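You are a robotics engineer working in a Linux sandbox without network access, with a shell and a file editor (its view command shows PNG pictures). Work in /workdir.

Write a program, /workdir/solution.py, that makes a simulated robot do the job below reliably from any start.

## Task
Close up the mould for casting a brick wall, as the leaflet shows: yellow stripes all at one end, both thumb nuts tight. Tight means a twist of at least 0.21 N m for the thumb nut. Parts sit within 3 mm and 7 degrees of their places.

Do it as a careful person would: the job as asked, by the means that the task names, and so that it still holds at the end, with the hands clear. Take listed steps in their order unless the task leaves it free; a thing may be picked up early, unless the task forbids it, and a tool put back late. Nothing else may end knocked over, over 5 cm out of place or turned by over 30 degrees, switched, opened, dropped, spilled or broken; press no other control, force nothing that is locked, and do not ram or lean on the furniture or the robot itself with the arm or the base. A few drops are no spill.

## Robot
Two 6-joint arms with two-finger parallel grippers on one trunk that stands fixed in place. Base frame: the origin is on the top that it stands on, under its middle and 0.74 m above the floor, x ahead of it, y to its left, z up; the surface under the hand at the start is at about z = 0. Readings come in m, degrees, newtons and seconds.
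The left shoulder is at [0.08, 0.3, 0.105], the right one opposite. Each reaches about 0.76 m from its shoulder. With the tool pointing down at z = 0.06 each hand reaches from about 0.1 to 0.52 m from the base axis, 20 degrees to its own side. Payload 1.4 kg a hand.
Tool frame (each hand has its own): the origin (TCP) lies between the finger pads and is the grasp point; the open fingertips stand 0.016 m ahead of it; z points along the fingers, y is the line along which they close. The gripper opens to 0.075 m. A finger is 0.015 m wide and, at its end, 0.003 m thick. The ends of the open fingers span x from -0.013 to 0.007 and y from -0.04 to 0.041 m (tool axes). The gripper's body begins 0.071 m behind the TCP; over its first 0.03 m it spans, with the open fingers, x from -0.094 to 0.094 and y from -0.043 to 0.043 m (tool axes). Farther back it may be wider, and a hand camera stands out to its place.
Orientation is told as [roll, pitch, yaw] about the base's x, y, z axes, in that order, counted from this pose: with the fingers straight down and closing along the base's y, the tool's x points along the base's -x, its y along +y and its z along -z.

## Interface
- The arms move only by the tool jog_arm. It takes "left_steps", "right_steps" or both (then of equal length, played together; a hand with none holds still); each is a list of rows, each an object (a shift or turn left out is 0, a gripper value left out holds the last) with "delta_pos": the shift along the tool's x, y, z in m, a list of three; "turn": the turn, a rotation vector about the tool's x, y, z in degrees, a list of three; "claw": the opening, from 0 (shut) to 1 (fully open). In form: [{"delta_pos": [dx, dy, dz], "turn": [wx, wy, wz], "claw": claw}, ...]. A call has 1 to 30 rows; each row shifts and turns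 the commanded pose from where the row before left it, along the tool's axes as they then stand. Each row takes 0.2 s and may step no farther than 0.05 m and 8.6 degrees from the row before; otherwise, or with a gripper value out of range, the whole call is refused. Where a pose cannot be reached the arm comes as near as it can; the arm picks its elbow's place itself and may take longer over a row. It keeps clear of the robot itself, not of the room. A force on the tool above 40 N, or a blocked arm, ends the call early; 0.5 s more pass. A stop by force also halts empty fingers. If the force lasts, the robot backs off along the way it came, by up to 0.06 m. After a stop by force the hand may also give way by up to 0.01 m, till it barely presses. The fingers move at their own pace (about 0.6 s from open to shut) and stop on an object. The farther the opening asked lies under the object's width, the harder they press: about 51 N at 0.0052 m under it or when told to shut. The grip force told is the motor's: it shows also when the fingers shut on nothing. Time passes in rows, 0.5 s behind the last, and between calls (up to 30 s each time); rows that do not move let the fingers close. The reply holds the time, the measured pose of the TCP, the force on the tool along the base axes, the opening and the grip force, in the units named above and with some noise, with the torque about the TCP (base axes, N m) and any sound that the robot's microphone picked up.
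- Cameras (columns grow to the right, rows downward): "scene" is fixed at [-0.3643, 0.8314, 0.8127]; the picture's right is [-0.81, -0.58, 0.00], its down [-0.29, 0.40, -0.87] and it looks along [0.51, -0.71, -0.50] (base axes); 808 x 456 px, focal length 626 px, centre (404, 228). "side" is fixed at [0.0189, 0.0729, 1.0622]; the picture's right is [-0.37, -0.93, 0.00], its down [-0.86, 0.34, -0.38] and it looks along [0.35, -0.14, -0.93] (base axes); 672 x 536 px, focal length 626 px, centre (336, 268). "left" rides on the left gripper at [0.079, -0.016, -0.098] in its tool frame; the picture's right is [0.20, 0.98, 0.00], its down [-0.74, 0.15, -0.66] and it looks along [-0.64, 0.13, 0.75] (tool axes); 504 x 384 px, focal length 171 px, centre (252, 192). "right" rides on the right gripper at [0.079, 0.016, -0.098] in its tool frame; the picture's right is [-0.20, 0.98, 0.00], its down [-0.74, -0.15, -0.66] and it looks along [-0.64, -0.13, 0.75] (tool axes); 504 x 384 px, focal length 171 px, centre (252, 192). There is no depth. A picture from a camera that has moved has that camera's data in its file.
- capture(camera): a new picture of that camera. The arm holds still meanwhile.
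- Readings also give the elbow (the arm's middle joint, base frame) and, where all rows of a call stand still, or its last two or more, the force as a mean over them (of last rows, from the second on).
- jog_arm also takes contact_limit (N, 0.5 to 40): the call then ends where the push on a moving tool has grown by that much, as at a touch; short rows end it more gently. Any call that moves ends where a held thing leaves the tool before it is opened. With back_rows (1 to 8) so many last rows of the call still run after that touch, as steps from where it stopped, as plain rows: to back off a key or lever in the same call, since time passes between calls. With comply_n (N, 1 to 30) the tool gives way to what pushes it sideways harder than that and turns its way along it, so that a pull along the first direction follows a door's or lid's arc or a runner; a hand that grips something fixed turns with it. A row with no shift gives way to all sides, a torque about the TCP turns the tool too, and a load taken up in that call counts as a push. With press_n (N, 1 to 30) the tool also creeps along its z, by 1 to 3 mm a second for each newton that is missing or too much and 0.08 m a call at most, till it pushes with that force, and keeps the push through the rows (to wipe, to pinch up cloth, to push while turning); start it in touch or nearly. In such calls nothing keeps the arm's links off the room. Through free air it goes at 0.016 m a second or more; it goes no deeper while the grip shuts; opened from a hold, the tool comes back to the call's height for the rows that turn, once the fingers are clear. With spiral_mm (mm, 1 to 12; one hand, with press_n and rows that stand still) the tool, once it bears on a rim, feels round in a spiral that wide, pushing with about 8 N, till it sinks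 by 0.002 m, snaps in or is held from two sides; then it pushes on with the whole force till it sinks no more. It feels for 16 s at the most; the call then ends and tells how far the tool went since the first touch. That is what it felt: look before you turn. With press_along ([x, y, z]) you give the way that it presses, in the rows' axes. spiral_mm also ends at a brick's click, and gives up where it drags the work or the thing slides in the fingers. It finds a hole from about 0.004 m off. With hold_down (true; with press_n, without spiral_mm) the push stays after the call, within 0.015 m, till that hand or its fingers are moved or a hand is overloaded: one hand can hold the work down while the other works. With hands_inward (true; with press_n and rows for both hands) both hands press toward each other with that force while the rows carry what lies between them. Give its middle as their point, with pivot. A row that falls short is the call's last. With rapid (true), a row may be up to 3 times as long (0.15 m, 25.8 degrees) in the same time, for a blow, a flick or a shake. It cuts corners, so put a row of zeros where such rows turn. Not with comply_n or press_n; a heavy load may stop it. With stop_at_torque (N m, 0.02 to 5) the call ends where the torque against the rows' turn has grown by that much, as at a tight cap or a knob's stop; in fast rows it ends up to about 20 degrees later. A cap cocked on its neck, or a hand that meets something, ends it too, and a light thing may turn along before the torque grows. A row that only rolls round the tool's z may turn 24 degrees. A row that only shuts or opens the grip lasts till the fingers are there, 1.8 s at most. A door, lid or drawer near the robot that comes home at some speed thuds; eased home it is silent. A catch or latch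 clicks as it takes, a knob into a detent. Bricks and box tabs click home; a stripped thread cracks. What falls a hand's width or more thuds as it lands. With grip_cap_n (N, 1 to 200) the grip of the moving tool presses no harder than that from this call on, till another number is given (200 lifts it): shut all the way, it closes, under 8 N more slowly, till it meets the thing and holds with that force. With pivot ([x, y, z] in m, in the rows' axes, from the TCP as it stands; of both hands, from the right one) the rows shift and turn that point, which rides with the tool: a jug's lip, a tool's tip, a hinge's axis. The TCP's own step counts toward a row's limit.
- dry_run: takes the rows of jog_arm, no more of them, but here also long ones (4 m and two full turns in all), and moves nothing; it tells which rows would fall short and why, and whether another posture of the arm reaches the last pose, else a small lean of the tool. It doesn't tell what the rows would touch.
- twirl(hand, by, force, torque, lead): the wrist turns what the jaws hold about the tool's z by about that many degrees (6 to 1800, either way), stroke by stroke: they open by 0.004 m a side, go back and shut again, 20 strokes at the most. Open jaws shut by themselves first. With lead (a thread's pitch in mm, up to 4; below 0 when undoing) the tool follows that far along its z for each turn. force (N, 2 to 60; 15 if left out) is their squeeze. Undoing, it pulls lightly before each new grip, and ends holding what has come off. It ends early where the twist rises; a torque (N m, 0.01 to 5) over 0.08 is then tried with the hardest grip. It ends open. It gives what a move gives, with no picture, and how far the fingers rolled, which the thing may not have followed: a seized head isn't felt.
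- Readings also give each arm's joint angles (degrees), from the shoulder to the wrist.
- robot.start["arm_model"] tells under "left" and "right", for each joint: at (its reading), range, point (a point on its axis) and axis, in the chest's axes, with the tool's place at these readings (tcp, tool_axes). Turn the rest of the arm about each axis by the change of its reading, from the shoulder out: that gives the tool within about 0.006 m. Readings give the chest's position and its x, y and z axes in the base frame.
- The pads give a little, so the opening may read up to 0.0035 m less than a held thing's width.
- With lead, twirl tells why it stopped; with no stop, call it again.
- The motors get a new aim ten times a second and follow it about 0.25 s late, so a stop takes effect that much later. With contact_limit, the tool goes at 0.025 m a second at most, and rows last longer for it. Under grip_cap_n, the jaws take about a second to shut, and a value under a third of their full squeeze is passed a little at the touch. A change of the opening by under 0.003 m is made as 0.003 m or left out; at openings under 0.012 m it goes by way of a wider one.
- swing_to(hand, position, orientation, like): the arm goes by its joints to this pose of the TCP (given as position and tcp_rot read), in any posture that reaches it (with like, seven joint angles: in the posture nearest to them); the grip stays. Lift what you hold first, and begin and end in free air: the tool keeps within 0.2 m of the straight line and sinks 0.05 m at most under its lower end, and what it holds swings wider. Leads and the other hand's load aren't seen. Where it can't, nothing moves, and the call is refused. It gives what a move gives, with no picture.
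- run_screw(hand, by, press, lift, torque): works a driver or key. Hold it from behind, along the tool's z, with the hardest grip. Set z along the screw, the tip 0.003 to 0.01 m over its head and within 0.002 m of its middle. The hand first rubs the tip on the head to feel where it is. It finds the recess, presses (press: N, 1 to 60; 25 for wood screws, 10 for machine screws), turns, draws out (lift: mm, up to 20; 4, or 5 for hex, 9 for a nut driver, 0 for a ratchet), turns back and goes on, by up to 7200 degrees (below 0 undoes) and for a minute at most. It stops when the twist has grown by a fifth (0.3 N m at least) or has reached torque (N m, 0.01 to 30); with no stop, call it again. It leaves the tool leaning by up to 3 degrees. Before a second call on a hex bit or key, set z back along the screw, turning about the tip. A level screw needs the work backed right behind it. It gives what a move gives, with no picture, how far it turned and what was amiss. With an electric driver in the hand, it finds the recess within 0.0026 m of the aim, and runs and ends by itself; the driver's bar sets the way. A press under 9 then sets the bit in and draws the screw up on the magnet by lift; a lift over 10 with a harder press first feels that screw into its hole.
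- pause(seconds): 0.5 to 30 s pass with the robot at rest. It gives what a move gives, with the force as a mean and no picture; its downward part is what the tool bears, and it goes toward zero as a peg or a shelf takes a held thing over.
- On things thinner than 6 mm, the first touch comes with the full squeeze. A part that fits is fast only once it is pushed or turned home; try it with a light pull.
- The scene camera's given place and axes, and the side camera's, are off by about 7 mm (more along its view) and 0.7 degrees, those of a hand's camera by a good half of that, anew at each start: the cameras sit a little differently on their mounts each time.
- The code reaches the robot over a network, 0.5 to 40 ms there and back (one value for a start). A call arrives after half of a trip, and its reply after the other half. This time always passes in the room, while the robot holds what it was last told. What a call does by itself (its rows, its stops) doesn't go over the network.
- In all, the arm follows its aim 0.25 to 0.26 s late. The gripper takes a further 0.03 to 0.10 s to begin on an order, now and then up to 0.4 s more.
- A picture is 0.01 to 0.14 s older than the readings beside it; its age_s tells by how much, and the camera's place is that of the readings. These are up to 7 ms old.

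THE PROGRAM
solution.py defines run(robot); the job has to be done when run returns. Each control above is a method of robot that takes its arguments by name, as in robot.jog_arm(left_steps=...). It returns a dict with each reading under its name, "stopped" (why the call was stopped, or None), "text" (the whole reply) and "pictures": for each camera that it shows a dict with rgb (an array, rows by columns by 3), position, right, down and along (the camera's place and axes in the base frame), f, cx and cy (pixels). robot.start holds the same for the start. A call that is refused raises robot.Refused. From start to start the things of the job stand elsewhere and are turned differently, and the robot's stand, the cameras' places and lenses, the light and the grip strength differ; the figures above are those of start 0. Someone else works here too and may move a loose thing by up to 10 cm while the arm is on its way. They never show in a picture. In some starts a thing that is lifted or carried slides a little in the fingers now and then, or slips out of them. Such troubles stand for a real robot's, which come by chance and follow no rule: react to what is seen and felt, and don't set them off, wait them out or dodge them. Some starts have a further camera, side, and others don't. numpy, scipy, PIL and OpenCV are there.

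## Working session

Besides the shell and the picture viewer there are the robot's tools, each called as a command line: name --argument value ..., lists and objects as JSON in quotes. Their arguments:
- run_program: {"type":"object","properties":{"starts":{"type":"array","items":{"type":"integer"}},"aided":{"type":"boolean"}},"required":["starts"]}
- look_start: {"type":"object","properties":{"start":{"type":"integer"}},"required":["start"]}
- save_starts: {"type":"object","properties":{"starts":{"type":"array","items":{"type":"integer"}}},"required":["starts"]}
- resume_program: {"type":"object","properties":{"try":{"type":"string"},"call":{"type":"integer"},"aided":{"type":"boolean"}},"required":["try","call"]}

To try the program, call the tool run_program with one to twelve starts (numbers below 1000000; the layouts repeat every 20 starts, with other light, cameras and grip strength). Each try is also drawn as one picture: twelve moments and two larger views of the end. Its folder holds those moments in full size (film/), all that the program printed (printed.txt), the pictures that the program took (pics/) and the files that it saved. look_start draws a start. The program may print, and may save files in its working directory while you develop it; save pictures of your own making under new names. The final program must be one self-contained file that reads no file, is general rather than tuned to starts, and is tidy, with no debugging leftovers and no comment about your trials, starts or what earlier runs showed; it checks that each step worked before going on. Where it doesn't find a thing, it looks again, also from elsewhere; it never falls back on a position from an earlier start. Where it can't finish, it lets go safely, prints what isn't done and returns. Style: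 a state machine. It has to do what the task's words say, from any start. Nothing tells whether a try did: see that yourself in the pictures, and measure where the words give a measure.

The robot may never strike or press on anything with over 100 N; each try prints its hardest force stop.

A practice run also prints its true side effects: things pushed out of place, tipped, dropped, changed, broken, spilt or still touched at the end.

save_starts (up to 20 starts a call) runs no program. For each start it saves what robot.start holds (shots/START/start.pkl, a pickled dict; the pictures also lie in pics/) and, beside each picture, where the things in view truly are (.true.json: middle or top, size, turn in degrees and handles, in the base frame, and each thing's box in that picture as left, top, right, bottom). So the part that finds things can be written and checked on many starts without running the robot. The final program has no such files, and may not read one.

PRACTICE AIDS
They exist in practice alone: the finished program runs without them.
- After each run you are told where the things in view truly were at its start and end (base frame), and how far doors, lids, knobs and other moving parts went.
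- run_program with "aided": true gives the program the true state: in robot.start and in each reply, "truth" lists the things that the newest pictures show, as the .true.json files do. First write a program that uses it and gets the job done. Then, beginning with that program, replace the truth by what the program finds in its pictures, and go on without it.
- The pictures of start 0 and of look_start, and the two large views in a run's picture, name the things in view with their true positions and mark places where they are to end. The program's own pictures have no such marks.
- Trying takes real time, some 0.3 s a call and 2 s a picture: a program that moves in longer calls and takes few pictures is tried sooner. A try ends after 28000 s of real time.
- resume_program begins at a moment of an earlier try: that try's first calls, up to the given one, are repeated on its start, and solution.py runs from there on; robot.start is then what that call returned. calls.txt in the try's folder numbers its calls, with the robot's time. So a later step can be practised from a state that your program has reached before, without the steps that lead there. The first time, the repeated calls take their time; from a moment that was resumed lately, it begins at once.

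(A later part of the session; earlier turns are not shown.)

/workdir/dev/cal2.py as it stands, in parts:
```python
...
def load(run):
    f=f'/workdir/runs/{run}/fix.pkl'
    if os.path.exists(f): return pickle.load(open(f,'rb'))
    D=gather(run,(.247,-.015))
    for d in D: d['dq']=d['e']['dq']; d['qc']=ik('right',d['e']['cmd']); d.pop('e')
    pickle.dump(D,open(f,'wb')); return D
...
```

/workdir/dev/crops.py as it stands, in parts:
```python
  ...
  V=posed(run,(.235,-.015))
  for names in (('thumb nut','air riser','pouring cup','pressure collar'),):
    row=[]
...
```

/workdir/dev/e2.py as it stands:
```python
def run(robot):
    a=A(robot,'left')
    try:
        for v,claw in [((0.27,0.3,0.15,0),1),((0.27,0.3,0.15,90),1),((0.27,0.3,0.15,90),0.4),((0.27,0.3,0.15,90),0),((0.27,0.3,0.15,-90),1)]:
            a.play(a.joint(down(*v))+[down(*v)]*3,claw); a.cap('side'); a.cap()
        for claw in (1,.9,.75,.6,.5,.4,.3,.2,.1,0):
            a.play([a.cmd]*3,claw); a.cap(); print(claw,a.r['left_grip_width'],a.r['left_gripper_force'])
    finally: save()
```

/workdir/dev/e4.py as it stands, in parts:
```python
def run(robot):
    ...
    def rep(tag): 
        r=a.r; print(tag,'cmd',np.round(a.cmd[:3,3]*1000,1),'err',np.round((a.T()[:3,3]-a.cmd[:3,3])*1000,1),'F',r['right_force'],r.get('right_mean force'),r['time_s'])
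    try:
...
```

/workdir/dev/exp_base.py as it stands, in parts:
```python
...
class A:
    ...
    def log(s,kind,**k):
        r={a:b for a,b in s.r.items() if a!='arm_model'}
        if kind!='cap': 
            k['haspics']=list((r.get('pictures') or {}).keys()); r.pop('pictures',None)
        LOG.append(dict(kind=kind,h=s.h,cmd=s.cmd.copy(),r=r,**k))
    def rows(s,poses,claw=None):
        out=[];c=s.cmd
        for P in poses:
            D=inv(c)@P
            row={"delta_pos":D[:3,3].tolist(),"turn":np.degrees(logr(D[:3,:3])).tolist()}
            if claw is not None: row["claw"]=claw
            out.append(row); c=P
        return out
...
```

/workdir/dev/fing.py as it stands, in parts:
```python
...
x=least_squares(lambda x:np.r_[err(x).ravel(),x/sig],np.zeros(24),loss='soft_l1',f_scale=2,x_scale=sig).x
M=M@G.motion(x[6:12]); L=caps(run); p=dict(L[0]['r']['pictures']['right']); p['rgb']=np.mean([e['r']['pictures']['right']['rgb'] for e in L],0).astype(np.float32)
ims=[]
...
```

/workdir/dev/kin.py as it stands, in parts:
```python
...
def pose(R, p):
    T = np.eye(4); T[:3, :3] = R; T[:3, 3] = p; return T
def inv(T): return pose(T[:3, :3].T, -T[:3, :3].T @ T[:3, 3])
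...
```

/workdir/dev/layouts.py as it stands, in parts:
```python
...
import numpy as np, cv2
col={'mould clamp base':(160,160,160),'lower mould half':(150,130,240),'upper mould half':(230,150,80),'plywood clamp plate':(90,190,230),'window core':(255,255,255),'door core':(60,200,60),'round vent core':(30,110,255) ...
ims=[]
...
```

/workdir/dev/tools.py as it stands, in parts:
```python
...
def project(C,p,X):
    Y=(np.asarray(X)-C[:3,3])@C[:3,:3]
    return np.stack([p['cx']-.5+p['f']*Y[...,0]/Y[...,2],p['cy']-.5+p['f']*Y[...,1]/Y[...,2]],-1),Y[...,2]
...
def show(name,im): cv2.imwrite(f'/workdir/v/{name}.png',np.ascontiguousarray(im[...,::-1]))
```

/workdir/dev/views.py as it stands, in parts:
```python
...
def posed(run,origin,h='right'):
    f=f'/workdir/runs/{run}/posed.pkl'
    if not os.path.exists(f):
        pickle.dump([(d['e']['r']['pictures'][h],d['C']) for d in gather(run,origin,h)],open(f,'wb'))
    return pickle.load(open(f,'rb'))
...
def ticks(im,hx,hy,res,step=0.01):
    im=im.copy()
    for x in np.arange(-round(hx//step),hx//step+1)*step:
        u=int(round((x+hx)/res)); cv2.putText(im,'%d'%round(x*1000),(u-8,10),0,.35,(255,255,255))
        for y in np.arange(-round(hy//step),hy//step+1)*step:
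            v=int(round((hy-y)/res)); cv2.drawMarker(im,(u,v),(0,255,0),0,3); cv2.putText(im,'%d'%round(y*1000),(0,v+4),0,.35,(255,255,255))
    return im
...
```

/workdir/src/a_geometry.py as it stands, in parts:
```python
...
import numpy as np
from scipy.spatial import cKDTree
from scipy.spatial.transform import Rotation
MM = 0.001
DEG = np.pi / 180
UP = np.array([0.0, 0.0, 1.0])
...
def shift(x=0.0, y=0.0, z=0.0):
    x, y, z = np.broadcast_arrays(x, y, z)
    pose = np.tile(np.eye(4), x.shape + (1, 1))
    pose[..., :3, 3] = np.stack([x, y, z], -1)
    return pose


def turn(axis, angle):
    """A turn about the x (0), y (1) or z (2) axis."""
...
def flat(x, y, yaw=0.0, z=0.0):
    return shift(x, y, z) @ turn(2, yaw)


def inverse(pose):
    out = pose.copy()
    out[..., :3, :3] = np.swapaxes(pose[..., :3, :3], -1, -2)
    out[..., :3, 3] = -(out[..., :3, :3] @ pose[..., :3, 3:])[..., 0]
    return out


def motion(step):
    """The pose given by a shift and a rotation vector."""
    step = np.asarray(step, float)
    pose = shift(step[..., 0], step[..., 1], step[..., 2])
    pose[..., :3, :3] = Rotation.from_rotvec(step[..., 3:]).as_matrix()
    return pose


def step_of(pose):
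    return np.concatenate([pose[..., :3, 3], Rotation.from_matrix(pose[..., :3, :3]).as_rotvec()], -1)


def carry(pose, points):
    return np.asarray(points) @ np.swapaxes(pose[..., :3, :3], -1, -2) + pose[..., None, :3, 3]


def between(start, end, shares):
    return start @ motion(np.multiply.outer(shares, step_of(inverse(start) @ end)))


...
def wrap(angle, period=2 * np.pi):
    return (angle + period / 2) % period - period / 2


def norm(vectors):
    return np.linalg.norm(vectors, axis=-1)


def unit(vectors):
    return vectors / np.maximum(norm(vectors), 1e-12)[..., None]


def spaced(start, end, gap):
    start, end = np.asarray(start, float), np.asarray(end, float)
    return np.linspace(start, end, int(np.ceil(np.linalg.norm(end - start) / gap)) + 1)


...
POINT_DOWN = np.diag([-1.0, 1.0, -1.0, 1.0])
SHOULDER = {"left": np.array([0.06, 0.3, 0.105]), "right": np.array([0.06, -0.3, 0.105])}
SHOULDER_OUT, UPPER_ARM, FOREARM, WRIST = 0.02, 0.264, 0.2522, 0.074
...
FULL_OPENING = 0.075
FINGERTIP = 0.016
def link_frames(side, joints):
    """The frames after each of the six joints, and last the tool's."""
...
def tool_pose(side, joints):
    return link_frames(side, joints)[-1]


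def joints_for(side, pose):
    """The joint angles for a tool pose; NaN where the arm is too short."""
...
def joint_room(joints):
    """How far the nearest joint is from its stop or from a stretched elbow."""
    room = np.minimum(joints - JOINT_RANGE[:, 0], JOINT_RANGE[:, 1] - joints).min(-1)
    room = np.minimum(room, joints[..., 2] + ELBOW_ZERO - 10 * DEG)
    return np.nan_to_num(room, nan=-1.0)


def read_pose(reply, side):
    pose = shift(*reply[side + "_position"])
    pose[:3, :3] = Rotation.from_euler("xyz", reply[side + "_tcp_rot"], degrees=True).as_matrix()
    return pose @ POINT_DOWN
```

View /workdir/v/a.png

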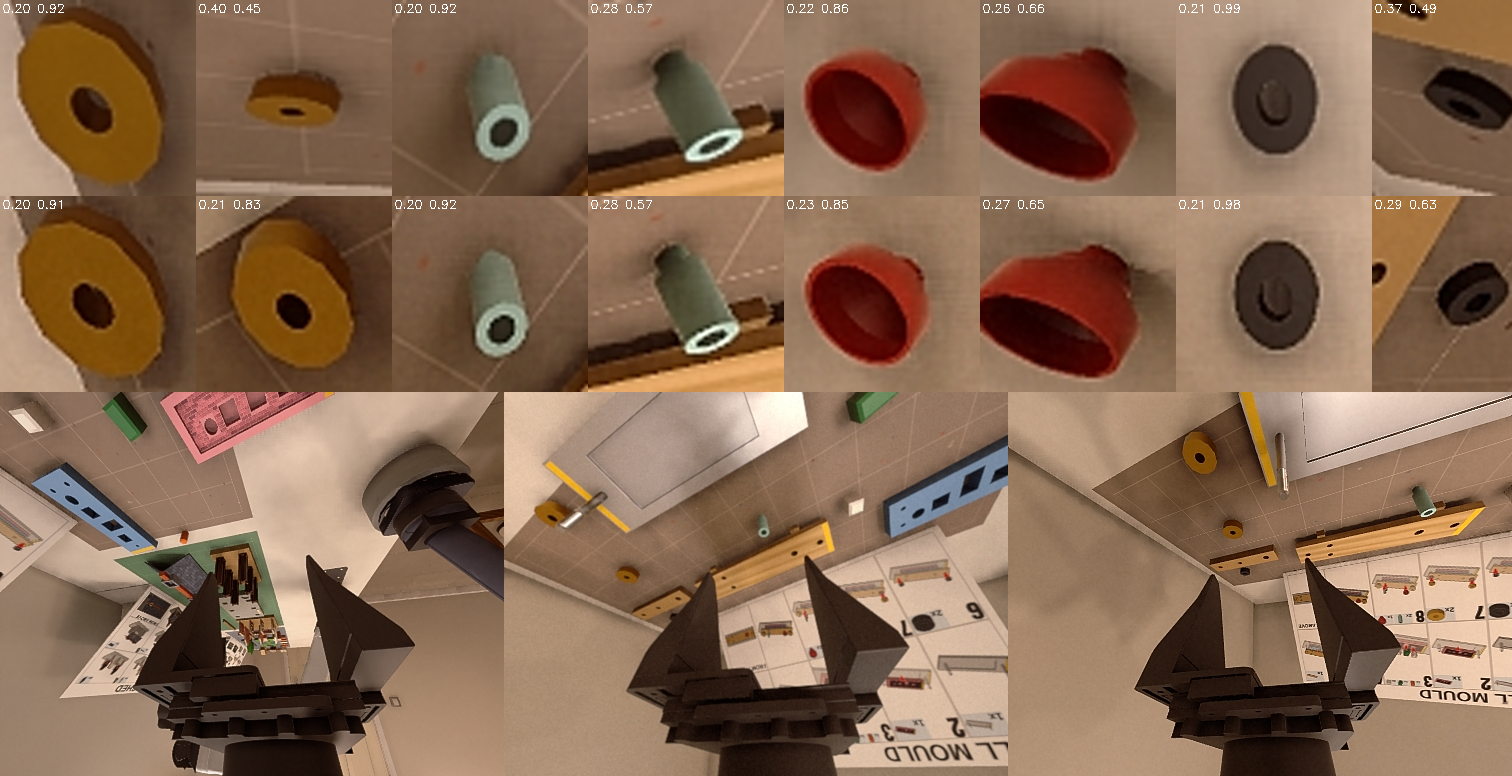

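```bash
cd /workdir; cat > src/b_shapes.py <<'E'
from a_geometry import *


# ---------------------------------------------------------------------------
# Shapes of the parts. Sizes are given in mm from the middle of a part's foot;
# the yellow stripe lies at the -x end.
# ---------------------------------------------------------------------------

def oblong(length, width, z, x=0, y=0):
    corners = np.array([[1, 1, 0], [-1, 1, 0], [-1, -1, 0], [1, -1, 0]]) * [length / 2, width / 2, 0]
    return (corners + [x, y, z]) * MM


def circle(diameter, z, x=0, y=0, sides=24):
    angle = np.arange(sides) * 2 * np.pi / sides
    return (np.stack([np.cos(angle), np.sin(angle), 0 * angle], -1) * diameter / 2 + [x, y, z]) * MM


class Solid:
    """A convex solid between two level outlines."""

    def __init__(self, low, high, rims=(True, True)):
        self.low, self.high, self.rims = low, high, rims
        self.corners = np.vstack([low, high])
        self.round = len(low) > 4
        self.sides = unit(np.cross(np.roll(low, -1, 0) - low, high - low))
        self.normals = np.vstack([self.sides, -UP, UP])
        self.offsets = (self.normals * np.vstack([low, low[0], high[0]])).sum(1)
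        self.middle = (self.corners.max(0) + self.corners.min(0)) / 2
        self.half = (self.corners.max(0) - self.corners.min(0)) / 2

    def edges(self):
        """Each edge's ends, the normals beside it, and whether it shows only as an outline."""
        for i, side in enumerate(self.sides):
            yield self.low[i], self.high[i], side, self.sides[i - 1], self.round
            for ring, cap, sharp in zip((self.low, self.high), (-UP, UP), self.rims):
                if sharp:
                    yield ring[i], ring[(i + 1) % len(ring)], side, cap, False

    def hides(self, eye, points, margin=0.0):
        """Whether the solid, grown by the margin, stands between the eye and each point."""
        start = self.normals @ eye - self.offsets - margin
        rate = (points - eye) @ self.normals.T
        crossing = -start / np.where(np.abs(rate) < 1e-12, 1e-12, rate)
        enter = np.where(rate < 0, crossing, 0).max(-1)
        leave = np.where(rate >= 0, crossing, 1).min(-1)
        return enter < np.minimum(leave, 1)


def block(length, width, bottom, top, x=0, y=0, **more):
    return Solid(oblong(length, width, bottom, x, y), oblong(length, width, top, x, y), **more)


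def drum(lower, upper, bottom, top, x=0, y=0, **more):
    return Solid(circle(lower, bottom, x, y), circle(upper, top, x, y), **more)


@dataclass(eq=False)
class Kind:
    """One kind of part.

    lines are holes and marks in upward faces, period is the turn after which
    it looks the same (0 if round), and grip is the fingertips' height on it.
    """
    name: str
    colour: str
    count: int
    solids: list
    lines: list = field(default_factory=list)
    period: float = 2 * np.pi
    grip: float = 0.0
    stripe: float = 0.0
    rest: float = 0.0
    screens: list = None

    def __post_init__(self):
        self.screens = self.screens or self.solids
        self.corners = np.vstack([solid.corners for solid in self.solids])
        self.size = np.ptp(self.corners, axis=0)
        self.middle = UP * self.size[2] / 2
        self.radius = norm(self.corners - self.middle).max()
        edges = [edge for solid in self.solids for edge in solid.edges()]
        edges += [(a, b, UP, UP, False) for line in self.lines for a, b in zip(line, np.roll(line, -1, 0))]
        rows = []
        for a, b, one, other, outline_only in edges:
            stops = spaced(a, b, 3 * MM if self.radius > 0.05 else 1.5 * MM)
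            rows += [np.r_[point, unit(b - a), one, other, outline_only] for point in (stops[1:] + stops[:-1]) / 2]
        self.edges = np.array(rows)


def core(name, colour, count, outline, period):
    body = Solid(outline(0, 0), outline(0, 23), rims=(True, False))
    return Kind(name, colour, count, [body, Solid(outline(0, 23), outline(4, 25), rims=(True, False))],
                period=period, grip=12 * MM)


STUDS = (-96, 96)
WINDOWS, DOORWAY, VENT_HOLE = ((-36, 4), (20, 4)), (-8, -3), (43, 6)
GATE, AIR_HOLES = (-58, 0), ((60, -14), (60, 14))


def core_holes(z):
    return [oblong(17.2, 17.2, z, *WINDOWS[0]), oblong(17.2, 17.2, z, *WINDOWS[1]),
            oblong(17.2, 29.2, z, *DOORWAY), circle(14.2, z, *VENT_HOLE)]


BASE = Kind("base", "steel", 1, [block(236, 84, 0, 12)] + [drum(8, 8, 12, 80, x, rims=(False, False)) for x in STUDS],
            [oblong(151.2, 57.2, 12), oblong(8, 80, 12, -112)], stripe=-112 * MM)
LOWER = Kind("lower mould half", "pink", 1, [block(150, 56, 0, 18)], [oblong(132, 42, 18)] + core_holes(12),
             grip=5 * MM, stripe=-70 * MM,
             screens=[block(150, 56, 0, 12)] + [block(150, 7, 12, 18, 0, y) for y in (-24.5, 24.5)]
             + [block(9, 56, 12, 18, x) for x in (-70.5, 70.5)])
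UPPER = Kind("upper mould half", "blue", 1, [block(150, 56, 0, 16)],
             core_holes(16) + [circle(5.6, 16, *at) for at in (GATE, *AIR_HOLES)], grip=4 * MM, stripe=-70.5 * MM)
PLATE = Kind("clamp plate", "wood", 1, [block(224, 54, 0, 10)],
             [circle(9.2, 10, x) for x in STUDS] + [circle(10.4, 10, *GATE)] + [circle(8.6, 10, *at) for at in AIR_HOLES],
             grip=2 * MM, stripe=-108 * MM, rest=10 * MM)
WINDOW = core("window core", "white", 2, lambda less, z: oblong(16 - less, 16 - less, z), np.pi / 2)
DOOR = core("door core", "green", 1, lambda less, z: oblong(16 - less, 28 - less, z), np.pi)
VENT = core("vent core", "orange", 1, lambda less, z: circle(13 - less, z), 0)
COLLAR = Kind("collar", "black", 2, [drum(22, 22, 0, 10)], [circle(9.2, 10)], period=0, grip=2 * MM)
NUT = Kind("thumb nut", "brass", 2, [drum(29.5, 29.5, 5, 15), drum(16, 16, 0, 5, rims=(True, False))],
           [circle(8.4, 15)], period=0, grip=5 * MM)
RISER = Kind("air riser", "mint", 2, [drum(12, 12, 8, 38), drum(7.4, 7.4, 0, 8, rims=(True, False))],
             [circle(7, 38)], period=0, grip=21 * MM)
CUP = Kind("pouring cup", "red", 1, [drum(22, 28, 20, 36, rims=(False, True)), drum(12, 22, 8, 20, rims=(False, False)),
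                                     drum(9.2, 9.2, 0, 8, rims=(True, False))], period=0, grip=23 * MM)
KINDS = (BASE, LOWER, UPPER, PLATE, WINDOW, DOOR, VENT, COLLAR, NUT, RISER, CUP)


@dataclass(eq=False)
class Thing:
    kind: Kind
    pose: np.ndarray

    @property
    def middle(self):
        return self.pose[:3, :3] @ self.kind.middle + self.pose[:3, 3]


# ---------------------------------------------------------------------------
# Shapes of the robot and of the room, for keeping clear of them.
# ---------------------------------------------------------------------------

# Slices through a finger: z, back edge, front edge and thickness in the tool's frame.
FINGER = np.array([[16, -5, 6, 3], [0, -15, 7, 8], [-20, -29, 9, 13], [-40, -46, 11, 20],
                   [-58, -94, 12, 26], [-71, -94, 12, 26]]) * MM


def beads(start, end, radius, gap=1.0):
    """Balls along a line, as rows of x, y, z and radius."""
    centres = spaced(start, end, radius * gap)
    return np.c_[centres, np.full(len(centres), radius)]


def finger_beads():
    rows, z = [], FINGERTIP - 1.5 * MM
    while z > FINGER[-1, 0]:
        back, front, thickness = (np.interp(-z, -FINGER[:, 0], FINGER[:, k]) for k in (1, 2, 3))
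        radius = thickness / 2
        rows.append(beads([back + radius * 0.8, radius, z], [front - radius * 0.8, radius, z], radius, 1.8))
        z -= max(radius * 1.3, 3 * MM)
    return np.vstack(rows)


FINGER_BEADS = finger_beads()
HAND_BEADS = np.vstack([beads([-0.078, y, -0.088], [-0.006, y, -0.088], 0.019) for y in (-0.03, 0, 0.03)]
                       + [beads([-0.044, 0, -0.11], [-0.044, 0, -0.17], 0.035),
                          beads([0, 0, -0.125], [0.07, 0, -0.125], 0.016)])
LINK_BEADS = {1: beads([0, 0, 0.09], [0, 0, UPPER_ARM - 0.05], 0.04),
              2: np.vstack([[0, 0, 0, 0.055], beads([0, 0, 0.05], [0, 0, FOREARM], 0.038)]),
              3: np.vstack([beads([0, 0, 0], [0, 0, WRIST], 0.038), beads([-0.068, 0, WRIST], [0, 0, WRIST], 0.042)])}


def hand_beads(side, opening):
    fingers = FINGER_BEADS + [0, opening / 2, 0, 0]
    camera = [0.088, 0.016 if side == "right" else -0.016, -0.107, 0.022]
    return np.vstack([fingers, fingers * [1, -1, 1, 1], HAND_BEADS, camera])


def part_beads(kind):
    rows = []
    for solid in kind.solids:
        radius = solid.half.min()
        room = np.maximum(solid.half - radius * (1 if solid.round else 0.8), 0)
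        axes = [spaced(-reach, reach, radius * 1.2) for reach in room]
        centres = np.stack(np.meshgrid(*axes), -1).reshape(-1, 3)
        if solid.round:
            centres[:, :2] = unit(centres[:, :2]) * np.minimum(norm(centres[:, :2]), room[0])[:, None]
        rows.append(np.c_[centres + solid.middle, np.full(len(centres), radius)])
    return np.vstack(rows)


def moved_beads(pose, balls):
    centres = carry(pose, balls[:, :3])
    return np.concatenate([centres, np.broadcast_to(balls[:, 3:], centres.shape[:-1] + (1,))], -1)


def hand_screens(opening):
    """What the hand hides from its own camera, as solids in the tool's frame."""
    solids = [block(110, 112, -200, -69, -42)]
    for sign in (-1, 1):
        slices = [oblong(front - back, thickness, z, (front + back) / 2, sign * (opening / MM + thickness) / 2)
                  for z, back, front, thickness in FINGER[:5] / MM + [0, 0, 0, 1]]
        slices.append(slices[-1] - UP * 0.013)
        solids += [Solid(low, high) for high, low in zip(slices, slices[1:])]
    return solids


@dataclass
class Obstacle:
    """A box whose upright edges are rounded; half is its half size without the rounding."""
    pose: np.ndarray
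    half: np.ndarray
    rounding: float = 0.0

    def distance(self, points):
        outside = np.abs((points - self.pose[:3, 3]) @ self.pose[:3, :3]) - self.half
        across = norm(np.maximum(outside[..., :2], 0)) - self.rounding
        return np.hypot(np.maximum(across, 0), np.maximum(outside[..., 2], 0))


def box(low, high, pose=np.eye(4)):
    low, high = np.array(low), np.array(high)
    return Obstacle(pose @ shift(*(low + high) / 2), (high - low) / 2)


def column(x, y, bottom, top, radius, pose=np.eye(4)):
    return Obstacle(pose @ shift(x, y, (bottom + top) / 2), UP * (top - bottom) / 2, radius)


def obstacles_of(thing):
    return [Obstacle(thing.pose @ shift(*solid.middle), solid.half * (UP if solid.round else 1),
                     solid.half[0] * solid.round) for solid in thing.kind.solids]


ROBOT_STAND = [column(0, 0, 0, 0.05, 0.052), column(0, 0, 0, 0.8, 0.036)] + [
    obstacle for x, y, _ in SHOULDER.values()
    for obstacle in (box([x - 0.036, y - 0.1, 0], [x + 0.036, y + 0.1, 0.01]), column(x, y, 0, 0.15, 0.062))]

# The work mat, and what stands round it, from the mat's near left grid crossing.
GRID = 0.05
GRID_SPAN = np.array([[0, -12], [6, 0]]) * GRID
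MAT_SPAN = np.array([[-0.015, -0.625], [0.315, 0.015]])
WORK_SPAN = np.array([[-0.28, -0.65], [0.40, 0.08]])
LEAFLET = shift(0.29, -0.315) @ turn(1, 25 * DEG)


def room_round(mat):
    return [box([-1, -0.9, -1], [1, -0.665, 1], mat),
            box([0, -0.225, 0], [0.03, 0.225, 0.26], mat @ LEAFLET),
            box([0.1, 0.065, 0], [0.3, 0.6, 0.055], mat),
            box([0, 0.07, 0], [0.11, 0.6, 0.085], mat),
            box([0, 0.07, 0], [0.03, 0.7, 0.26], mat @ shift(0.31) @ turn(1, 25 * DEG))]


BLANKET = 0.085
E
cat > dev/room.py <<'E'
from views import *
V=sum((posed(r,(.235,-.015)) for r in('006_start5','006_start25','006_start45')),[])
def best(O,hx,hy,res,n=1,maxd=.6):
    xs=np.arange(-hx,hx,res)+res/2; ys=np.arange(hy,-hy,-res)-res/2
    X=G.carry(O,np.stack([*np.meshgrid(xs,ys),np.zeros((len(ys),len(xs)))],-1).reshape(-1,3)).reshape(len(ys),len(xs),3)
    A=[];M=[]
    for p,C in V[::2]:
        uv,d=project(C,p,X); r=G.norm(C[:3,3]-X)
        w=((d>0.02)&(r<maxd)&(uv[...,0]>2)&(uv[...,0]<501)&(uv[...,1]>2)&(uv[...,1]<381)&~((uv[...,1]>150)&(uv[...,0]>110)&(uv[...,0]<420)))
        if w.mean()<.1: continue
        A.append(cv2.remap(p['rgb'],uv.astype(np.float32),None,cv2.INTER_LINEAR).astype(np.float32)); M.append(w)
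    A=np.array(A);M=np.array(M)[...,None]; m=(A*M).sum(0)/np.maximum(M.sum(0),1)
    return m
if __name__=='__main__':
    res=[]
    for x0 in np.arange(.27,.33,.005):
        r=[]
        for tilt in range(10,50,3):
            O=G.shift(.235+x0,-.015-.315)@G.turn(1,np.radians(tilt))@G.shift(z=.08)@G.turn(1,-np.pi/2)
            m=best(O,.07,.18,.003); r.append(np.abs(np.diff(m,axis=0)).mean()+np.abs(np.diff(m,axis=1)).mean())
        print('%.3f'%x0,np.round(r,1))
E
cd dev; time python3 room.py
```

```text
0.270 [ 9.9 10.2 10.3 10.5 10.8 11.4 13.2 16.2 14.5 12.5 11.4 10.8 10.3  9.9]
0.275 [10.2 10.2 10.5 10.9 11.5 13.1 15.6 15.3 12.5 11.3 10.9 10.3  9.9  9.5]
0.280 [10.1 10.4 11.  11.6 12.9 14.8 15.3 12.2 11.2 10.7 10.5 10.1  9.7  9.4]
0.285 [10.6 11.1 12.  12.8 14.1 14.9 12.5 11.1 10.7 10.6 10.2 10.1  9.7  9.5]
0.290 [11.6 12.2 12.8 13.3 13.9 12.9 11.  10.6 10.4 10.4 10.2 10.   9.8  9.5]
0.295 [12.3 12.7 12.9 13.  12.7 11.  10.7 10.4 10.4 10.3 10.3 10.   9.9  9.6]
0.300 [12.5 12.3 12.5 12.8 11.8 10.8 10.4 10.3 10.3 10.2 10.1 10.1  9.8  9.6]
0.305 [12.  12.  12.7 12.2 10.9 10.5 10.2 10.1 10.1 10.1 10.1 10.1 10.   9.9]
0.310 [11.7 12.4 12.4 10.9 10.5 10.2 10.2 10.  10.1 10.  10.1 10.1 10.1  9.9]
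0.315 [12.2 12.1 11.5 10.7 10.3 10.3 10.1 10.  10.1 10.  10.1 10.1 10.  10. ]
0.320 [12.2 11.8 10.7 10.3 10.2 10.2 10.  10.   9.9 10.1 10.1 10.  10.1  9.8]
0.325 [11.9 11.  10.4 10.1 10.   9.9  9.9  9.9 10.   9.9  9.8  9.9  9.9  9.6]
real	0m10.784s
user	0m9.915s
sys	0m0.788s
```

```bash
cd /workdir/dev; cat > room2.py <<'E'
from room import *
best_=[]
for x0 in np.arange(.24,.28,.003):
    r=[]
    for tilt in range(28,46,1):
        O=G.shift(.235+x0,-.015-.315)@G.turn(1,np.radians(tilt))@G.shift(z=.12)@G.turn(1,-np.pi/2)
        m=best(O,.09,.18,.003); best_.append((np.abs(np.diff(m,axis=0)).mean()+np.abs(np.diff(m,axis=1)).mean(),x0,tilt))
print(sorted(best_)[-4:]); _,x0,tilt=max(best_)
O=G.shift(.235+x0,-.015-.315)@G.turn(1,np.radians(tilt))@G.shift(z=.12)@G.turn(1,-np.pi/2)
a=ticks(best(O,.2,.3,.001).astype(np.uint8),.2,.3,.001,.05)
O=G.shift(.235+.1,-.015-.5,0)
b=ticks(best(O,.4,.3,.001,maxd=.45).astype(np.uint8),.4,.3,.001,.05)
show('a',np.hstack([a,b]))
E
python3 room2.py
```

```text
[(np.float64(17.920035763119245), np.float64(0.276), 30), (np.float64(18.10370860131853), np.float64(0.279), 28), (np.float64(18.284256247831415), np.float64(0.273), 30), (np.float64(18.3836586667655), np.float64(0.276), 29)]
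```

View /workdir/v/a.png

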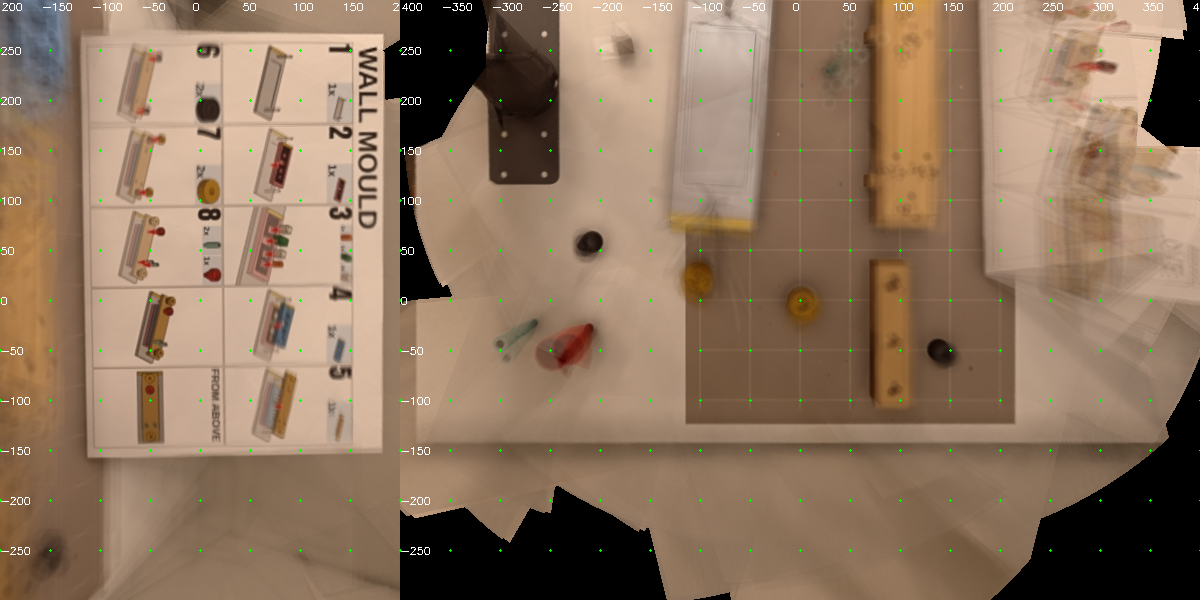

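```bash
cd /workdir; python3 - <<'E'
s=open('src/b_shapes.py').read()
i=s.index('ROBOT_STAND = ')
s=s[:i]+'''def robot_stand(stand):
    obstacles = [column(0, 0, 0, 0.05, 0.052, stand), column(0, 0, 0, 0.8, 0.036, stand)]
    for x, y, _ in SHOULDER.values():
        obstacles += [box([x - 0.036, y - 0.1, 0], [x + 0.036, y + 0.1, 0.01], stand),
                      column(x, y, 0, 0.15, 0.058, stand)]
    return obstacles


# The world's origin is the near left crossing of the grid on the brown work mat.
GRID = 0.05
GRID_SPAN = np.array([[0, -12], [6, 0]]) * GRID
MAT_SPAN = np.array([[-0.018, -0.624], [0.315, 0.015]])
WORK_SPAN = np.array([[-0.28, -0.65], [0.40, 0.08]])
LEAFLET_LEAN = turn(1, 29 * DEG)
ROOM = [box([-1, -0.9, -1], [1, -0.665, 1]),
        box([0.1, 0.065, 0], [0.3, 0.6, 0.055]),
        box([0, 0.07, 0], [0.11, 0.6, 0.085]),
        box([0, 0.07, 0], [0.03, 0.7, 0.3], shift(0.31) @ LEAFLET_LEAN)]
ANY_LEAFLET = box([0, -0.6, 0], [0.1, 0.0, 0.3], shift(0.26) @ LEAFLET_LEAN)
ANY_PART = box([-0.3, -0.7, 0], [0.45, 0.6, 0.082])
'''
open('src/b_shapes.py','w').write(s)
s=open('src/a_geometry.py').read()
s=s.replace("from scipy.spatial import cKDTree","from scipy.sparse.csgraph import dijkstra\nfrom scipy.spatial import cKDTree")
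open('src/a_geometry.py','w').write(s)
E
cat > src/c_views.py <<'E'
from b_shapes import *


# ---------------------------------------------------------------------------
# Pictures, and where they were taken from, as told by the grid on the mat.
# ---------------------------------------------------------------------------

def camera_pose(picture):
    left, _, right = np.linalg.svd(np.array([picture["right"], picture["down"], picture["along"]]).T)
    pose = shift(*picture["position"])
    pose[:3, :3] = left @ right
    return pose


def sample(image, pixels):
    """The image's values at the given pixels, interpolated."""
    places = np.asarray(pixels, np.float32).reshape(-1, 2)
    padded = np.resize(places, (len(places) // 1024 + 1, 1024, 2))
    values = cv2.remap(image, padded, None, cv2.INTER_LINEAR, borderMode=cv2.BORDER_CONSTANT)
    return values.reshape(-1, *image.shape[2:])[:len(places)].reshape(pixels.shape[:-1] + image.shape[2:])


def soft_weight(error, scale):
    return 1 / (1 + (error / scale) ** 2) ** 2


class View:
    """A picture with its camera's pose in the world."""

    def __init__(self, picture, pose):
        self.rgb = picture["rgb"]
        self.focal = picture["f"]
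        self.centre = np.array([picture["cx"], picture["cy"]]) - 0.5
        self.pose = pose
        self.free = np.zeros(self.rgb.shape[:2], np.uint8)
        self.free[3:-3, 3:-3] = 1
        self.lines = None

    @property
    def eye(self):
        return self.pose[:3, 3]

    def project(self, points):
        """The pixels of world points; those behind the camera fall far outside the picture."""
        local = (points - self.eye) @ self.pose[:3, :3]
        pixels = self.centre + self.focal * local[..., :2] / np.maximum(local[..., 2:], 0.005)
        return np.where(local[..., 2:] > 0.005, pixels, -1e4), local[..., 2]

    def rays(self, pixels):
        """The directions of pixels in the camera's frame."""
        return np.c_[(pixels - self.centre) / self.focal, np.ones(len(pixels))]

    def shows(self, pixels):
        return sample(self.free, pixels) > 0

    def outline(self, points):
        """The convex outline of points in the picture, in sixteenths of a pixel."""
        pixels, depth = self.project(points)
        return cv2.convexHull(np.int32(pixels[depth > 0.005] * 16)) if (depth > 0.005).sum() > 2 else None

    def hide(self, points, margin=2):
        outline = self.outline(points)
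        if outline is not None:
            cv2.fillConvexPoly(self.free, outline, 0, shift=4)
            cv2.polylines(self.free, [outline], True, 0, 2 * margin, shift=4)

    def slopes(self, points, normals):
        """How far each point's pixel moves along its normal as the point moves in the world."""
        local = (points - self.eye) @ self.pose[:3, :3]
        slope = np.c_[normals, -(normals * local[:, :2]).sum(1) / local[:, 2]] * (self.focal / local[:, 2:])
        return slope @ self.pose[:3, :3].T


def thin_lines(view):
    """Points on thin light lines over a plain brownish ground, with the lines' directions."""
    grey = np.log(cv2.GaussianBlur(view.rgb.astype(np.float32) @ np.float32([0.35, 0.5, 0.15]) + 8, (0, 0), 0.9))
    same, first, second = np.float32([[0, 1, 0], [-0.5, 0, 0.5], [1, -2, 1]])
    gx, gy, xx, yy, xy = (cv2.sepFilter2D(grey, -1, *kernels) for kernels in (
        (first, same), (same, first), (second, same), (same, second), (first, first)))
    bend = (xx + yy) / 2 - np.hypot((xx - yy) / 2, xy)
    angle = np.arctan2(-2 * xy, yy - xx) / 2
    normal = np.stack([np.cos(angle), np.sin(angle)], -1)
    to_crest = normal * (-(gx * normal[..., 0] + gy * normal[..., 1]) / np.minimum(bend, -1e-6))[..., None]
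    crest = (bend < -0.008) & (bend > -0.12) & (np.abs(to_crest).max(-1) < 0.55) & (view.free > 0)
    points, normal = np.argwhere(crest)[:, ::-1] + to_crest[crest], normal[crest]

    colour = np.log(cv2.GaussianBlur(view.rgb.astype(np.float32), (0, 0), 1.0) + 8)
    one, other = sample(colour, points + 3 * normal), sample(colour, points - 3 * normal)
    beside = np.maximum(sample(grey, points + 2.5 * normal), sample(grey, points - 2.5 * normal))
    keep = (np.abs(one - other).max(1) < 0.13) & (one.mean(1) > 3.9) & (sample(grey, points) - beside > 0.015)
    keep &= (one[:, 0] - one[:, 2] < 0.85) & (one[:, 0] > one[:, 1])
    points, normal = points[keep], normal[keep]
    if len(points) < 20:
        return points[:0], normal[:0]

    gaps, near = cKDTree(points).query(points, 14)
    offsets = points[near] - points[:, None]
    in_line = (gaps < 9) & (np.abs((normal[near] * normal[:, None]).sum(-1)) > 0.9)
    in_line &= np.abs((offsets * normal[:, None]).sum(-1)) < 2
    offsets = (offsets[..., 0] + 1j * offsets[..., 1]) * in_line
    offsets = (offsets - (offsets.sum(1) / in_line.sum(1))[:, None]) * in_line
    angle = np.angle((offsets ** 2).sum(1)) / 2
    keep = in_line.sum(1) >= 7
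    return points[keep], np.c_[np.cos(angle), np.sin(angle)][keep]


def square_up(view):
    """Correct a rough camera pose from the directions, the spacing and the phase of the grid lines."""
    points, tangents = view.lines
    rays = view.rays(points)
    downward = unit(rays) @ view.pose[2, :3] < -0.35
    rays, planes = rays[downward], unit(np.cross(rays, np.c_[tangents, 0 * points[:, 0]]))[downward]
    rotation, index = view.pose[:3, :3], np.arange(len(rays))
    for scale in (0.12, 0.08, 0.05, 0.04, 0.03, 0.02, 0.02, 0.02):
        normals = planes @ rotation.T
        along = np.abs(normals[:, :2]).argmin(1)
        error, slope = normals[index, along], np.cross(normals, np.eye(3)[along])
        weighted = slope.T * soft_weight(error, scale)
        step = np.linalg.solve(weighted @ slope + 0.5 * np.eye(3), -weighted @ error)
        rotation = Rotation.from_rotvec(step).as_matrix() @ rotation
    rays = rays @ rotation.T
    heights = view.eye[2] + np.arange(-0.03, 0.03, 0.0005)
    waves = []
    for axis in (0, 1):
        ray = rays[(np.abs(error) < 0.05) & (along != axis)]
        places = view.eye[axis] - np.outer(heights, ray[:, axis] / ray[:, 2])
        waves.append(np.exp(2j * np.pi * places / GRID).sum(1))
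    best = np.abs(waves).sum(0).argmax()
    view.pose = shift(*view.eye[:2] - np.angle(waves)[:, best] * GRID / (2 * np.pi), heights[best])
    view.pose[:3, :3] = rotation


def fit_to_grid(view, doubt, span, scales=(3, 2, 1, 0.7, 0.5, 0.4, 0.4)):
    """Refine the camera's pose, which is known to within doubt. True if the grid alone fixes it."""
    points, tangents = view.lines
    rays, index = view.rays(points), np.arange(len(points))
    normals = np.c_[-tangents[:, 1], tangents[:, 0]]
    total = np.zeros(6)
    for scale in scales:
        down = rays @ view.pose[:3, :3].T
        down[:, 2] = np.minimum(down[:, 2], -1e-3)
        spots = view.eye - down * (view.eye[2] / down[:, 2:])
        heading = tangents @ view.pose[:3, :2].T
        heading = np.abs(unit(heading - down * (heading[:, 2:] / down[:, 2:])))
        across = heading[:, :2].argmin(1)
        usable = (down[:, 2] < -0.1) & (heading[index, across] < 0.25)
        usable &= ((spots[:, :2] > span[0] - 0.01) & (spots[:, :2] < span[1] + 0.01)).all(1)
        spots[index, across] = np.round(spots[index, across] / GRID) * GRID
        error = ((view.project(spots)[0] - points) * normals).sum(1)
        slope = view.slopes(spots, normals)
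        slope = -np.c_[slope, np.cross(spots - view.eye, slope)]
        weighted = slope.T * usable * soft_weight(error, scale) / 0.6 ** 2
        knowledge = weighted @ slope
        step = np.linalg.solve(knowledge + np.diag(doubt ** -2), -weighted @ error - total / doubt ** 2)
        total += step
        view.pose = shift(*view.eye) @ motion(step) @ shift(*-view.eye) @ view.pose
    close = usable & (np.abs(error) < 0.6)
    spread = np.sqrt(np.diag(np.linalg.inv(knowledge + np.eye(6))))
    return close.sum() > 300 and np.sqrt(np.mean(error[close] ** 2)) < 0.26 and spread[:3].max() < 0.6 * MM


def mat_offset(views):
    """By how many whole squares the views must move for the mat's border to be where it belongs."""
    (x0, y0), (x1, y1) = MAT_SPAN
    corners = np.array([[x0, y0, 0], [x1, y0, 0], [x1, y1, 0], [x0, y1, 0]])
    border, outward = [], []
    for a, b in zip(corners, np.roll(corners, -1, 0)):
        border.append(spaced(a, b, 0.005))
        outward.append(np.tile(np.cross(unit(b - a), UP) * 0.008, (len(border[-1]), 1)))
    offsets = np.array(list(itertools.product(range(-5, 6), range(-10, 11), [0]))) * GRID
    border, outward = np.vstack(border) - offsets[:, None], np.vstack(outward)
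    steps = []
    for view in views:
        light = np.log(cv2.GaussianBlur(view.rgb.astype(np.float32), (0, 0), 1.0) + 8)
        inner, outer = view.project(border - outward)[0], view.project(border + outward)[0]
        step = sample(light, outer) - sample(light, inner)
        step = np.clip(step.mean(-1), -0.2, 0.3) * (np.ptp(step, axis=-1) < 0.25)
        steps.append(step * (view.shows(inner) & view.shows(outer) & (norm(outer - inner) > 3)))
    return offsets[np.sum(steps, (0, 2)).argmax()]
E
cat > src/d_arm.py <<'E'
from c_views import *


# ---------------------------------------------------------------------------
# One arm: moving it, and learning from its pictures where it truly is.
# ---------------------------------------------------------------------------

class Trouble(Exception):
    """A step went wrong; the state machine decides what to try next."""


# What is learnt about an arm, and how large each error is likely to be.
FOOT, FOOT_TILT, ZEROS, SAG, CAMERA = slice(0, 3), slice(3, 5), slice(5, 11), slice(11, 15), slice(15, 21)
ERROR_SIZES = np.r_[0.03, 0.03, 0.004, [0.7 * DEG] * 2, [2.5 * DEG] * 6,
                    np.array([0.1, 0.1, 0.4, 0.3]) * DEG, [0.003] * 3, [0.4 * DEG] * 3]
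USUAL_SAG = np.array([0.04, 0.0, 0.42, 1.1]) * DEG
CAMERA_DOUBT = np.r_[[0.7 * MM] * 3, [0.2 * DEG] * 3]


def gravity_torques(side, joints):
    """What the arm's own weight puts on its second to fifth joint."""
    frames = link_frames(side, joints)
    at = [frame[..., :3, 3] for frame in frames]
    ahead = frames[-1][..., :3, 2]
    weights = [(12.8, (at[1] + at[2]) / 2), (9.8, (at[2] + at[3]) / 2), (4.4, at[4]),
               (3.9, at[4] + 0.02 * ahead), (5.9, at[4] + 0.09 * ahead)]
    return np.stack([sum(weight * (np.cross(UP, centre - at[joint]) * frames[joint][..., :3, axis]).sum(-1)
                         for weight, centre in weights[joint - 1:])
                     for joint, axis in ((1, 1), (2, 1), (3, 1), (4, 0))], -1)


def eased(count):
    """Shares of a way, for rows that start and end gently."""
    ramp = np.minimum(np.minimum(np.arange(1, count + 1), np.arange(count, 0, -1)) - 0.4, 2.0)
    return np.cumsum(ramp) / ramp.sum()


class Arm:
    def __init__(self, robot, side):
        self.robot, self.side, self.reply = robot, side, robot.start
        self.aim = self.reading
        self.claw = min(self.width / FULL_OPENING, 1.0)
        self.lens = robot.start["pictures"][side]
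        self.told_mount = inverse(self.reading) @ camera_pose(self.lens)
        self.stand = np.eye(4)
        self.errors = np.zeros(len(ERROR_SIZES))
        self.sightings = []
        self.calibrated = False
        self.held = None

    @property
    def reading(self):
        return read_pose(self.reply, self.side)

    @property
    def width(self):
        return self.reply[self.side + "_grip_width"]

    @property
    def force(self):
        return np.array(self.reply.get(self.side + "_mean force", self.reply[self.side + "_force"]))

    @property
    def joints(self):
        return self.true_joints(joints_for(self.side, self.reading), self.errors)

    @property
    def pose(self):
        return self.frames(self.joints)[-1]

    @property
    def mount(self):
        return self.told_mount @ motion(self.errors[CAMERA])

    @property
    def shoulder(self):
        return carry(self.root(self.errors), [SHOULDER[self.side]])[0]

    def root(self, errors):
        foot = SHOULDER[self.side] * [1, 1, 0]
        return self.stand @ shift(*foot) @ motion(np.r_[errors[FOOT], errors[FOOT_TILT], 0]) @ shift(*-foot)

    def true_joints(self, joints, errors):
        joints = joints + errors[ZEROS]
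        joints[..., 1:5] += (USUAL_SAG + errors[SAG]) * gravity_torques(self.side, joints)
        return joints

    def told_joints(self, joints):
        return 2 * joints - self.true_joints(joints - self.errors[ZEROS], self.errors) - self.errors[ZEROS]

    def frames(self, joints):
        root = self.root(self.errors)
        return [root @ frame for frame in link_frames(self.side, joints)]

    def joints_at(self, pose):
        return joints_for(self.side, inverse(self.root(self.errors)) @ pose)

    def room(self, joints):
        return joint_room(joints - self.errors[ZEROS])

    def told_pose(self, pose):
        joints = self.joints_at(pose)
        if self.room(joints).min() < -1 * DEG:
            raise Trouble(f"the {self.side} arm cannot reach that far")
        return tool_pose(self.side, self.told_joints(joints))

    def beads(self, joints, opening, load=None):
        """Balls that fill the arm, and the load (a thing in the tool's frame) if there is one."""
        frames, hand = self.frames(joints), hand_beads(self.side, opening)
        if load:
            hand = np.vstack([hand, moved_beads(load.pose, part_beads(load.kind))])
        return np.concatenate([moved_beads(frames[-1], hand)]
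                              + [moved_beads(frames[link], balls) for link, balls in LINK_BEADS.items()], -2)

    def play(self, poses, opening=None, pressing=False, **options):
        """Send told poses as rows. Unless pressing, the next rows start from where the tool came to rest."""
        if opening is not None:
            self.claw = float(np.clip(opening / FULL_OPENING, 0, 1))
        for first in range(0, len(poses), 30):
            chain = np.array([self.aim, *poses[first:first + 30]])
            rows = [{"delta_pos": step[:3].tolist(), "turn": (step[3:] / DEG).tolist(), "claw": self.claw}
                    for step in step_of(inverse(chain[:-1]) @ chain[1:])]
            self.reply = self.robot.jog_arm(**{self.side + "_steps": rows}, **options)
            self.aim = chain[-1] if pressing and not self.reply["stopped"] else self.reading
            if self.reply["stopped"]:
                break
        return self.reply["stopped"]

    def follow(self, way):
        """Move through true joint angles."""
        told = self.told_joints(np.vstack([spaced(a, b, 0.5 * DEG) for a, b in zip(way, way[1:])]))
        poses = tool_pose(self.side, told)
        steps = step_of(inverse(poses[:-1]) @ poses[1:])
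        rows = np.r_[0, np.cumsum(np.maximum(norm(steps[:, :3]) / 0.04, norm(steps[:, 3:]) / (7.5 * DEG)))]
        calls = int(rows[-1] // 27) + 1
        for call in range(calls):
            marks = (call + eased(int(np.ceil(rows[-1] / calls)) + 2)) * rows[-1] / calls
            joints = np.stack([np.interp(marks, rows, angle) for angle in told.T], -1)
            if self.play(tool_pose(self.side, joints), pressing=call < calls - 1):
                raise Trouble(f"the {self.side} arm was stopped on its way: {self.reply['stopped']}")

    def slide(self, pose, stride=0.012, **options):
        """Move in a straight line to a true pose."""
        end = self.told_pose(pose)
        step = step_of(inverse(self.aim) @ end)
        count = int(max(norm(step[:3]) / stride, norm(step[3:]) / (5 * DEG))) + 2
        return self.play(between(self.aim, end, eased(count)), **options)

    def set_fingers(self, opening, **options):
        return self.play([self.aim] * 3, opening, **options)

    def look(self):
        picture = self.robot.capture(camera=self.side)["pictures"][self.side]
        told = joints_for(self.side, camera_pose(picture) @ inverse(self.told_mount))
        view = View(picture, self.camera_at(told, self.errors))
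        tool = view.pose @ inverse(self.mount)
        for screen in hand_screens(self.width):
            view.hide(carry(tool, screen.corners), 2 if self.calibrated else 8)
        view.lines, view.told = thin_lines(view), told
        if len(view.lines[0]) > 40:
            if self.calibrated:
                fixed = fit_to_grid(view, CAMERA_DOUBT, GRID_SPAN, (1.5, 1, 0.7, 0.5, 0.4))
            else:
                square_up(view)
                fixed = fit_to_grid(view, 40 * CAMERA_DOUBT, np.array([[-9], [9]]))
            if fixed and not self.held:
                self.sightings.append((told, view.pose))
        return view

    def camera_at(self, told, errors):
        tool = tool_pose(self.side, self.true_joints(told, errors))
        return self.root(errors) @ tool @ self.told_mount @ motion(errors[CAMERA])

    def calibrate(self):
        """Fit the arm's errors to the camera poses that the grid gave; return each pose's misfit."""
        told, seen = map(np.array, zip(*self.sightings))

        def misfit(errors):
            model = self.camera_at(told, errors)
            gap = (model - seen)[:, :3, 3]
            gap[:, :2] = wrap(gap[:, :2], GRID)
            return np.c_[gap, step_of(model @ inverse(seen))[:, 3:]] / CAMERA_DOUBT

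        for scale in (100, 30, 10, 5, 3, 3):
            error = misfit(self.errors)
            slope = np.stack([(misfit(self.errors + probe) - error).ravel() * 1e4
                              for probe in np.diag(ERROR_SIZES) * 1e-4], -1)
            weighted = slope.T * np.repeat(1 / (1 + np.mean(error ** 2, 1) / scale ** 2) ** 2, 6)
            step = np.linalg.solve(weighted @ slope + np.eye(len(self.errors)),
                                   -weighted @ error.ravel() - self.errors / ERROR_SIZES)
            self.errors = self.errors + step * ERROR_SIZES
        return np.sqrt(np.mean(misfit(self.errors) ** 2, 1))
E
cat > src/e_planning.py <<'E'
from d_arm import *


# ---------------------------------------------------------------------------
# Finding free ways and places to look from.
# ---------------------------------------------------------------------------

WAY_MARGIN = 0.016
JOINT_COST = np.array([1.0, 1.0, 1.0, 0.5, 0.5, 0.25])


def clearance(balls, obstacles, limit=0.04, floor=0.0):
    """For each set of balls its least distance to the obstacles and to the table, up to the limit."""
    sets = balls.reshape(-1, *balls.shape[-2:])
    least = np.minimum((sets[..., 2] - sets[..., 3]).min(1) - floor, limit)
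    for first in range(0, sets.shape[1], 32):
        centres, radii = sets[:, first:first + 32, :3], sets[:, first:first + 32, 3]
        middle = centres.mean(1)
        reach = (norm(centres - middle[:, None]) + radii).max(1)
        for obstacle in obstacles:
            near = np.flatnonzero(obstacle.distance(middle) - reach < least)
            if len(near):
                least[near] = np.minimum(least[near], (obstacle.distance(centres[near]) - radii[near]).min(1))
    return least.reshape(balls.shape[:-2])


def hand_poses(arm, spots, lean=0.0, roll=0.0, side_lean=0.0):
    """Tool poses at the spots, leaning outward and sideways from straight down and rolled from the arm's heading."""
    heading = np.arctan2(*(spots - arm.shoulder)[..., 1::-1].T)
    return (flat(spots[..., 0], spots[..., 1], heading, spots[..., 2]) @ turn(1, -lean) @ turn(0, side_lean)
            @ POINT_DOWN @ turn(2, roll))


def high_poses(arm, count, random):
    """Joint angles that put the hand somewhere over the table."""
    heading, out = random.uniform(-2.2, 2.2, count), random.uniform(0.12, 0.55, count)
    spots = np.c_[arm.shoulder[:2] + out[:, None] * np.c_[np.cos(heading), np.sin(heading)],
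                  random.uniform(0.06, 0.24, count)]
    angles = random.uniform([-20, -115, -22], [50, 115, 22], (count, 3)) * DEG
    joints = arm.joints_at(hand_poses(arm, spots, *angles.T))
    return joints[arm.room(joints) > 4 * DEG]


def free_way(arm, goal, obstacles, random, opening=None):
    """Joint angles to pass through on a free way to the goal, or None."""
    opening = arm.width if opening is None else opening
    ends = np.array([arm.joints, goal])
    end_spots = arm.frames(ends)[-1][:, :3, 3]
    end_room = clearance(arm.beads(ends, opening, arm.held), obstacles)

    def free(joints):
        from_ends = norm(arm.frames(joints)[-1][:, None, :3, 3] - end_spots)
        needed = np.minimum((end_room - 0.3 * np.abs(end_room) - MM + 0.2 * from_ends).min(1), WAY_MARGIN)
        return clearance(arm.beads(joints, opening, arm.held), obstacles, 2 * WAY_MARGIN) >= needed

    if free(spaced(*ends, 2 * DEG)).all():
        return ends
    near_ends = np.repeat(ends, 80, 0) + random.normal(0, 1, (160, 6)) * np.array([7, 12, 10, 12, 5, 12]) * DEG
    along = spaced(*ends, 0.01)
    along = along[random.integers(len(along), size=160)] + random.normal(0, 14 * DEG, (160, 6)) - [0, 0.3, 0, 0, 0, 0]
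    nodes = np.vstack([near_ends, along, high_poses(arm, 400, random)])
    nodes = nodes[arm.room(nodes) > 2 * DEG]
    nodes = np.vstack([ends, nodes[free(nodes)]])
    costs = norm((nodes[:, None] - nodes) * JOINT_COST)
    costs = costs + 0.15 * costs ** 2 + 0.1
    costs[0, 1] = costs[1, 0] = np.inf
    passed = set()
    for _ in range(400):
        lengths, before = dijkstra(costs, indices=1, return_predecessors=True)
        if np.isinf(lengths[0]):
            break
        chain = [0]
        while chain[-1] != 1:
            chain.append(before[chain[-1]])
        for a, b in zip(chain, chain[1:]):
            if (a, b) not in passed and not free(spaced(nodes[a], nodes[b], 2 * DEG)).all():
                costs[a, b] = costs[b, a] = np.inf
                break
            passed.add((a, b))
        else:
            return nodes[chain]
    return None


def sharpness(arm, joints, spots, opening):
    """How many pixels a millimetre at each spot would get from each posture; 0 where the picture misses it."""
    view = View(arm.lens, arm.mount)
    for screen in hand_screens(opening):
        view.hide(screen.corners, 10)
    view.free[:12] = view.free[:, :12] = view.free[:, -12:] = 0
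    tools = arm.frames(joints)[-1]
    pixels, depth = view.project(carry(inverse(tools), spots))
    to_eye = (tools @ arm.mount)[:, None, :3, 3] - spots
    return view.shows(pixels) * view.focal * MM / norm(to_eye) * np.sqrt(np.maximum(unit(to_eye)[..., 2], 0))
E
```

```text
(no output)
```

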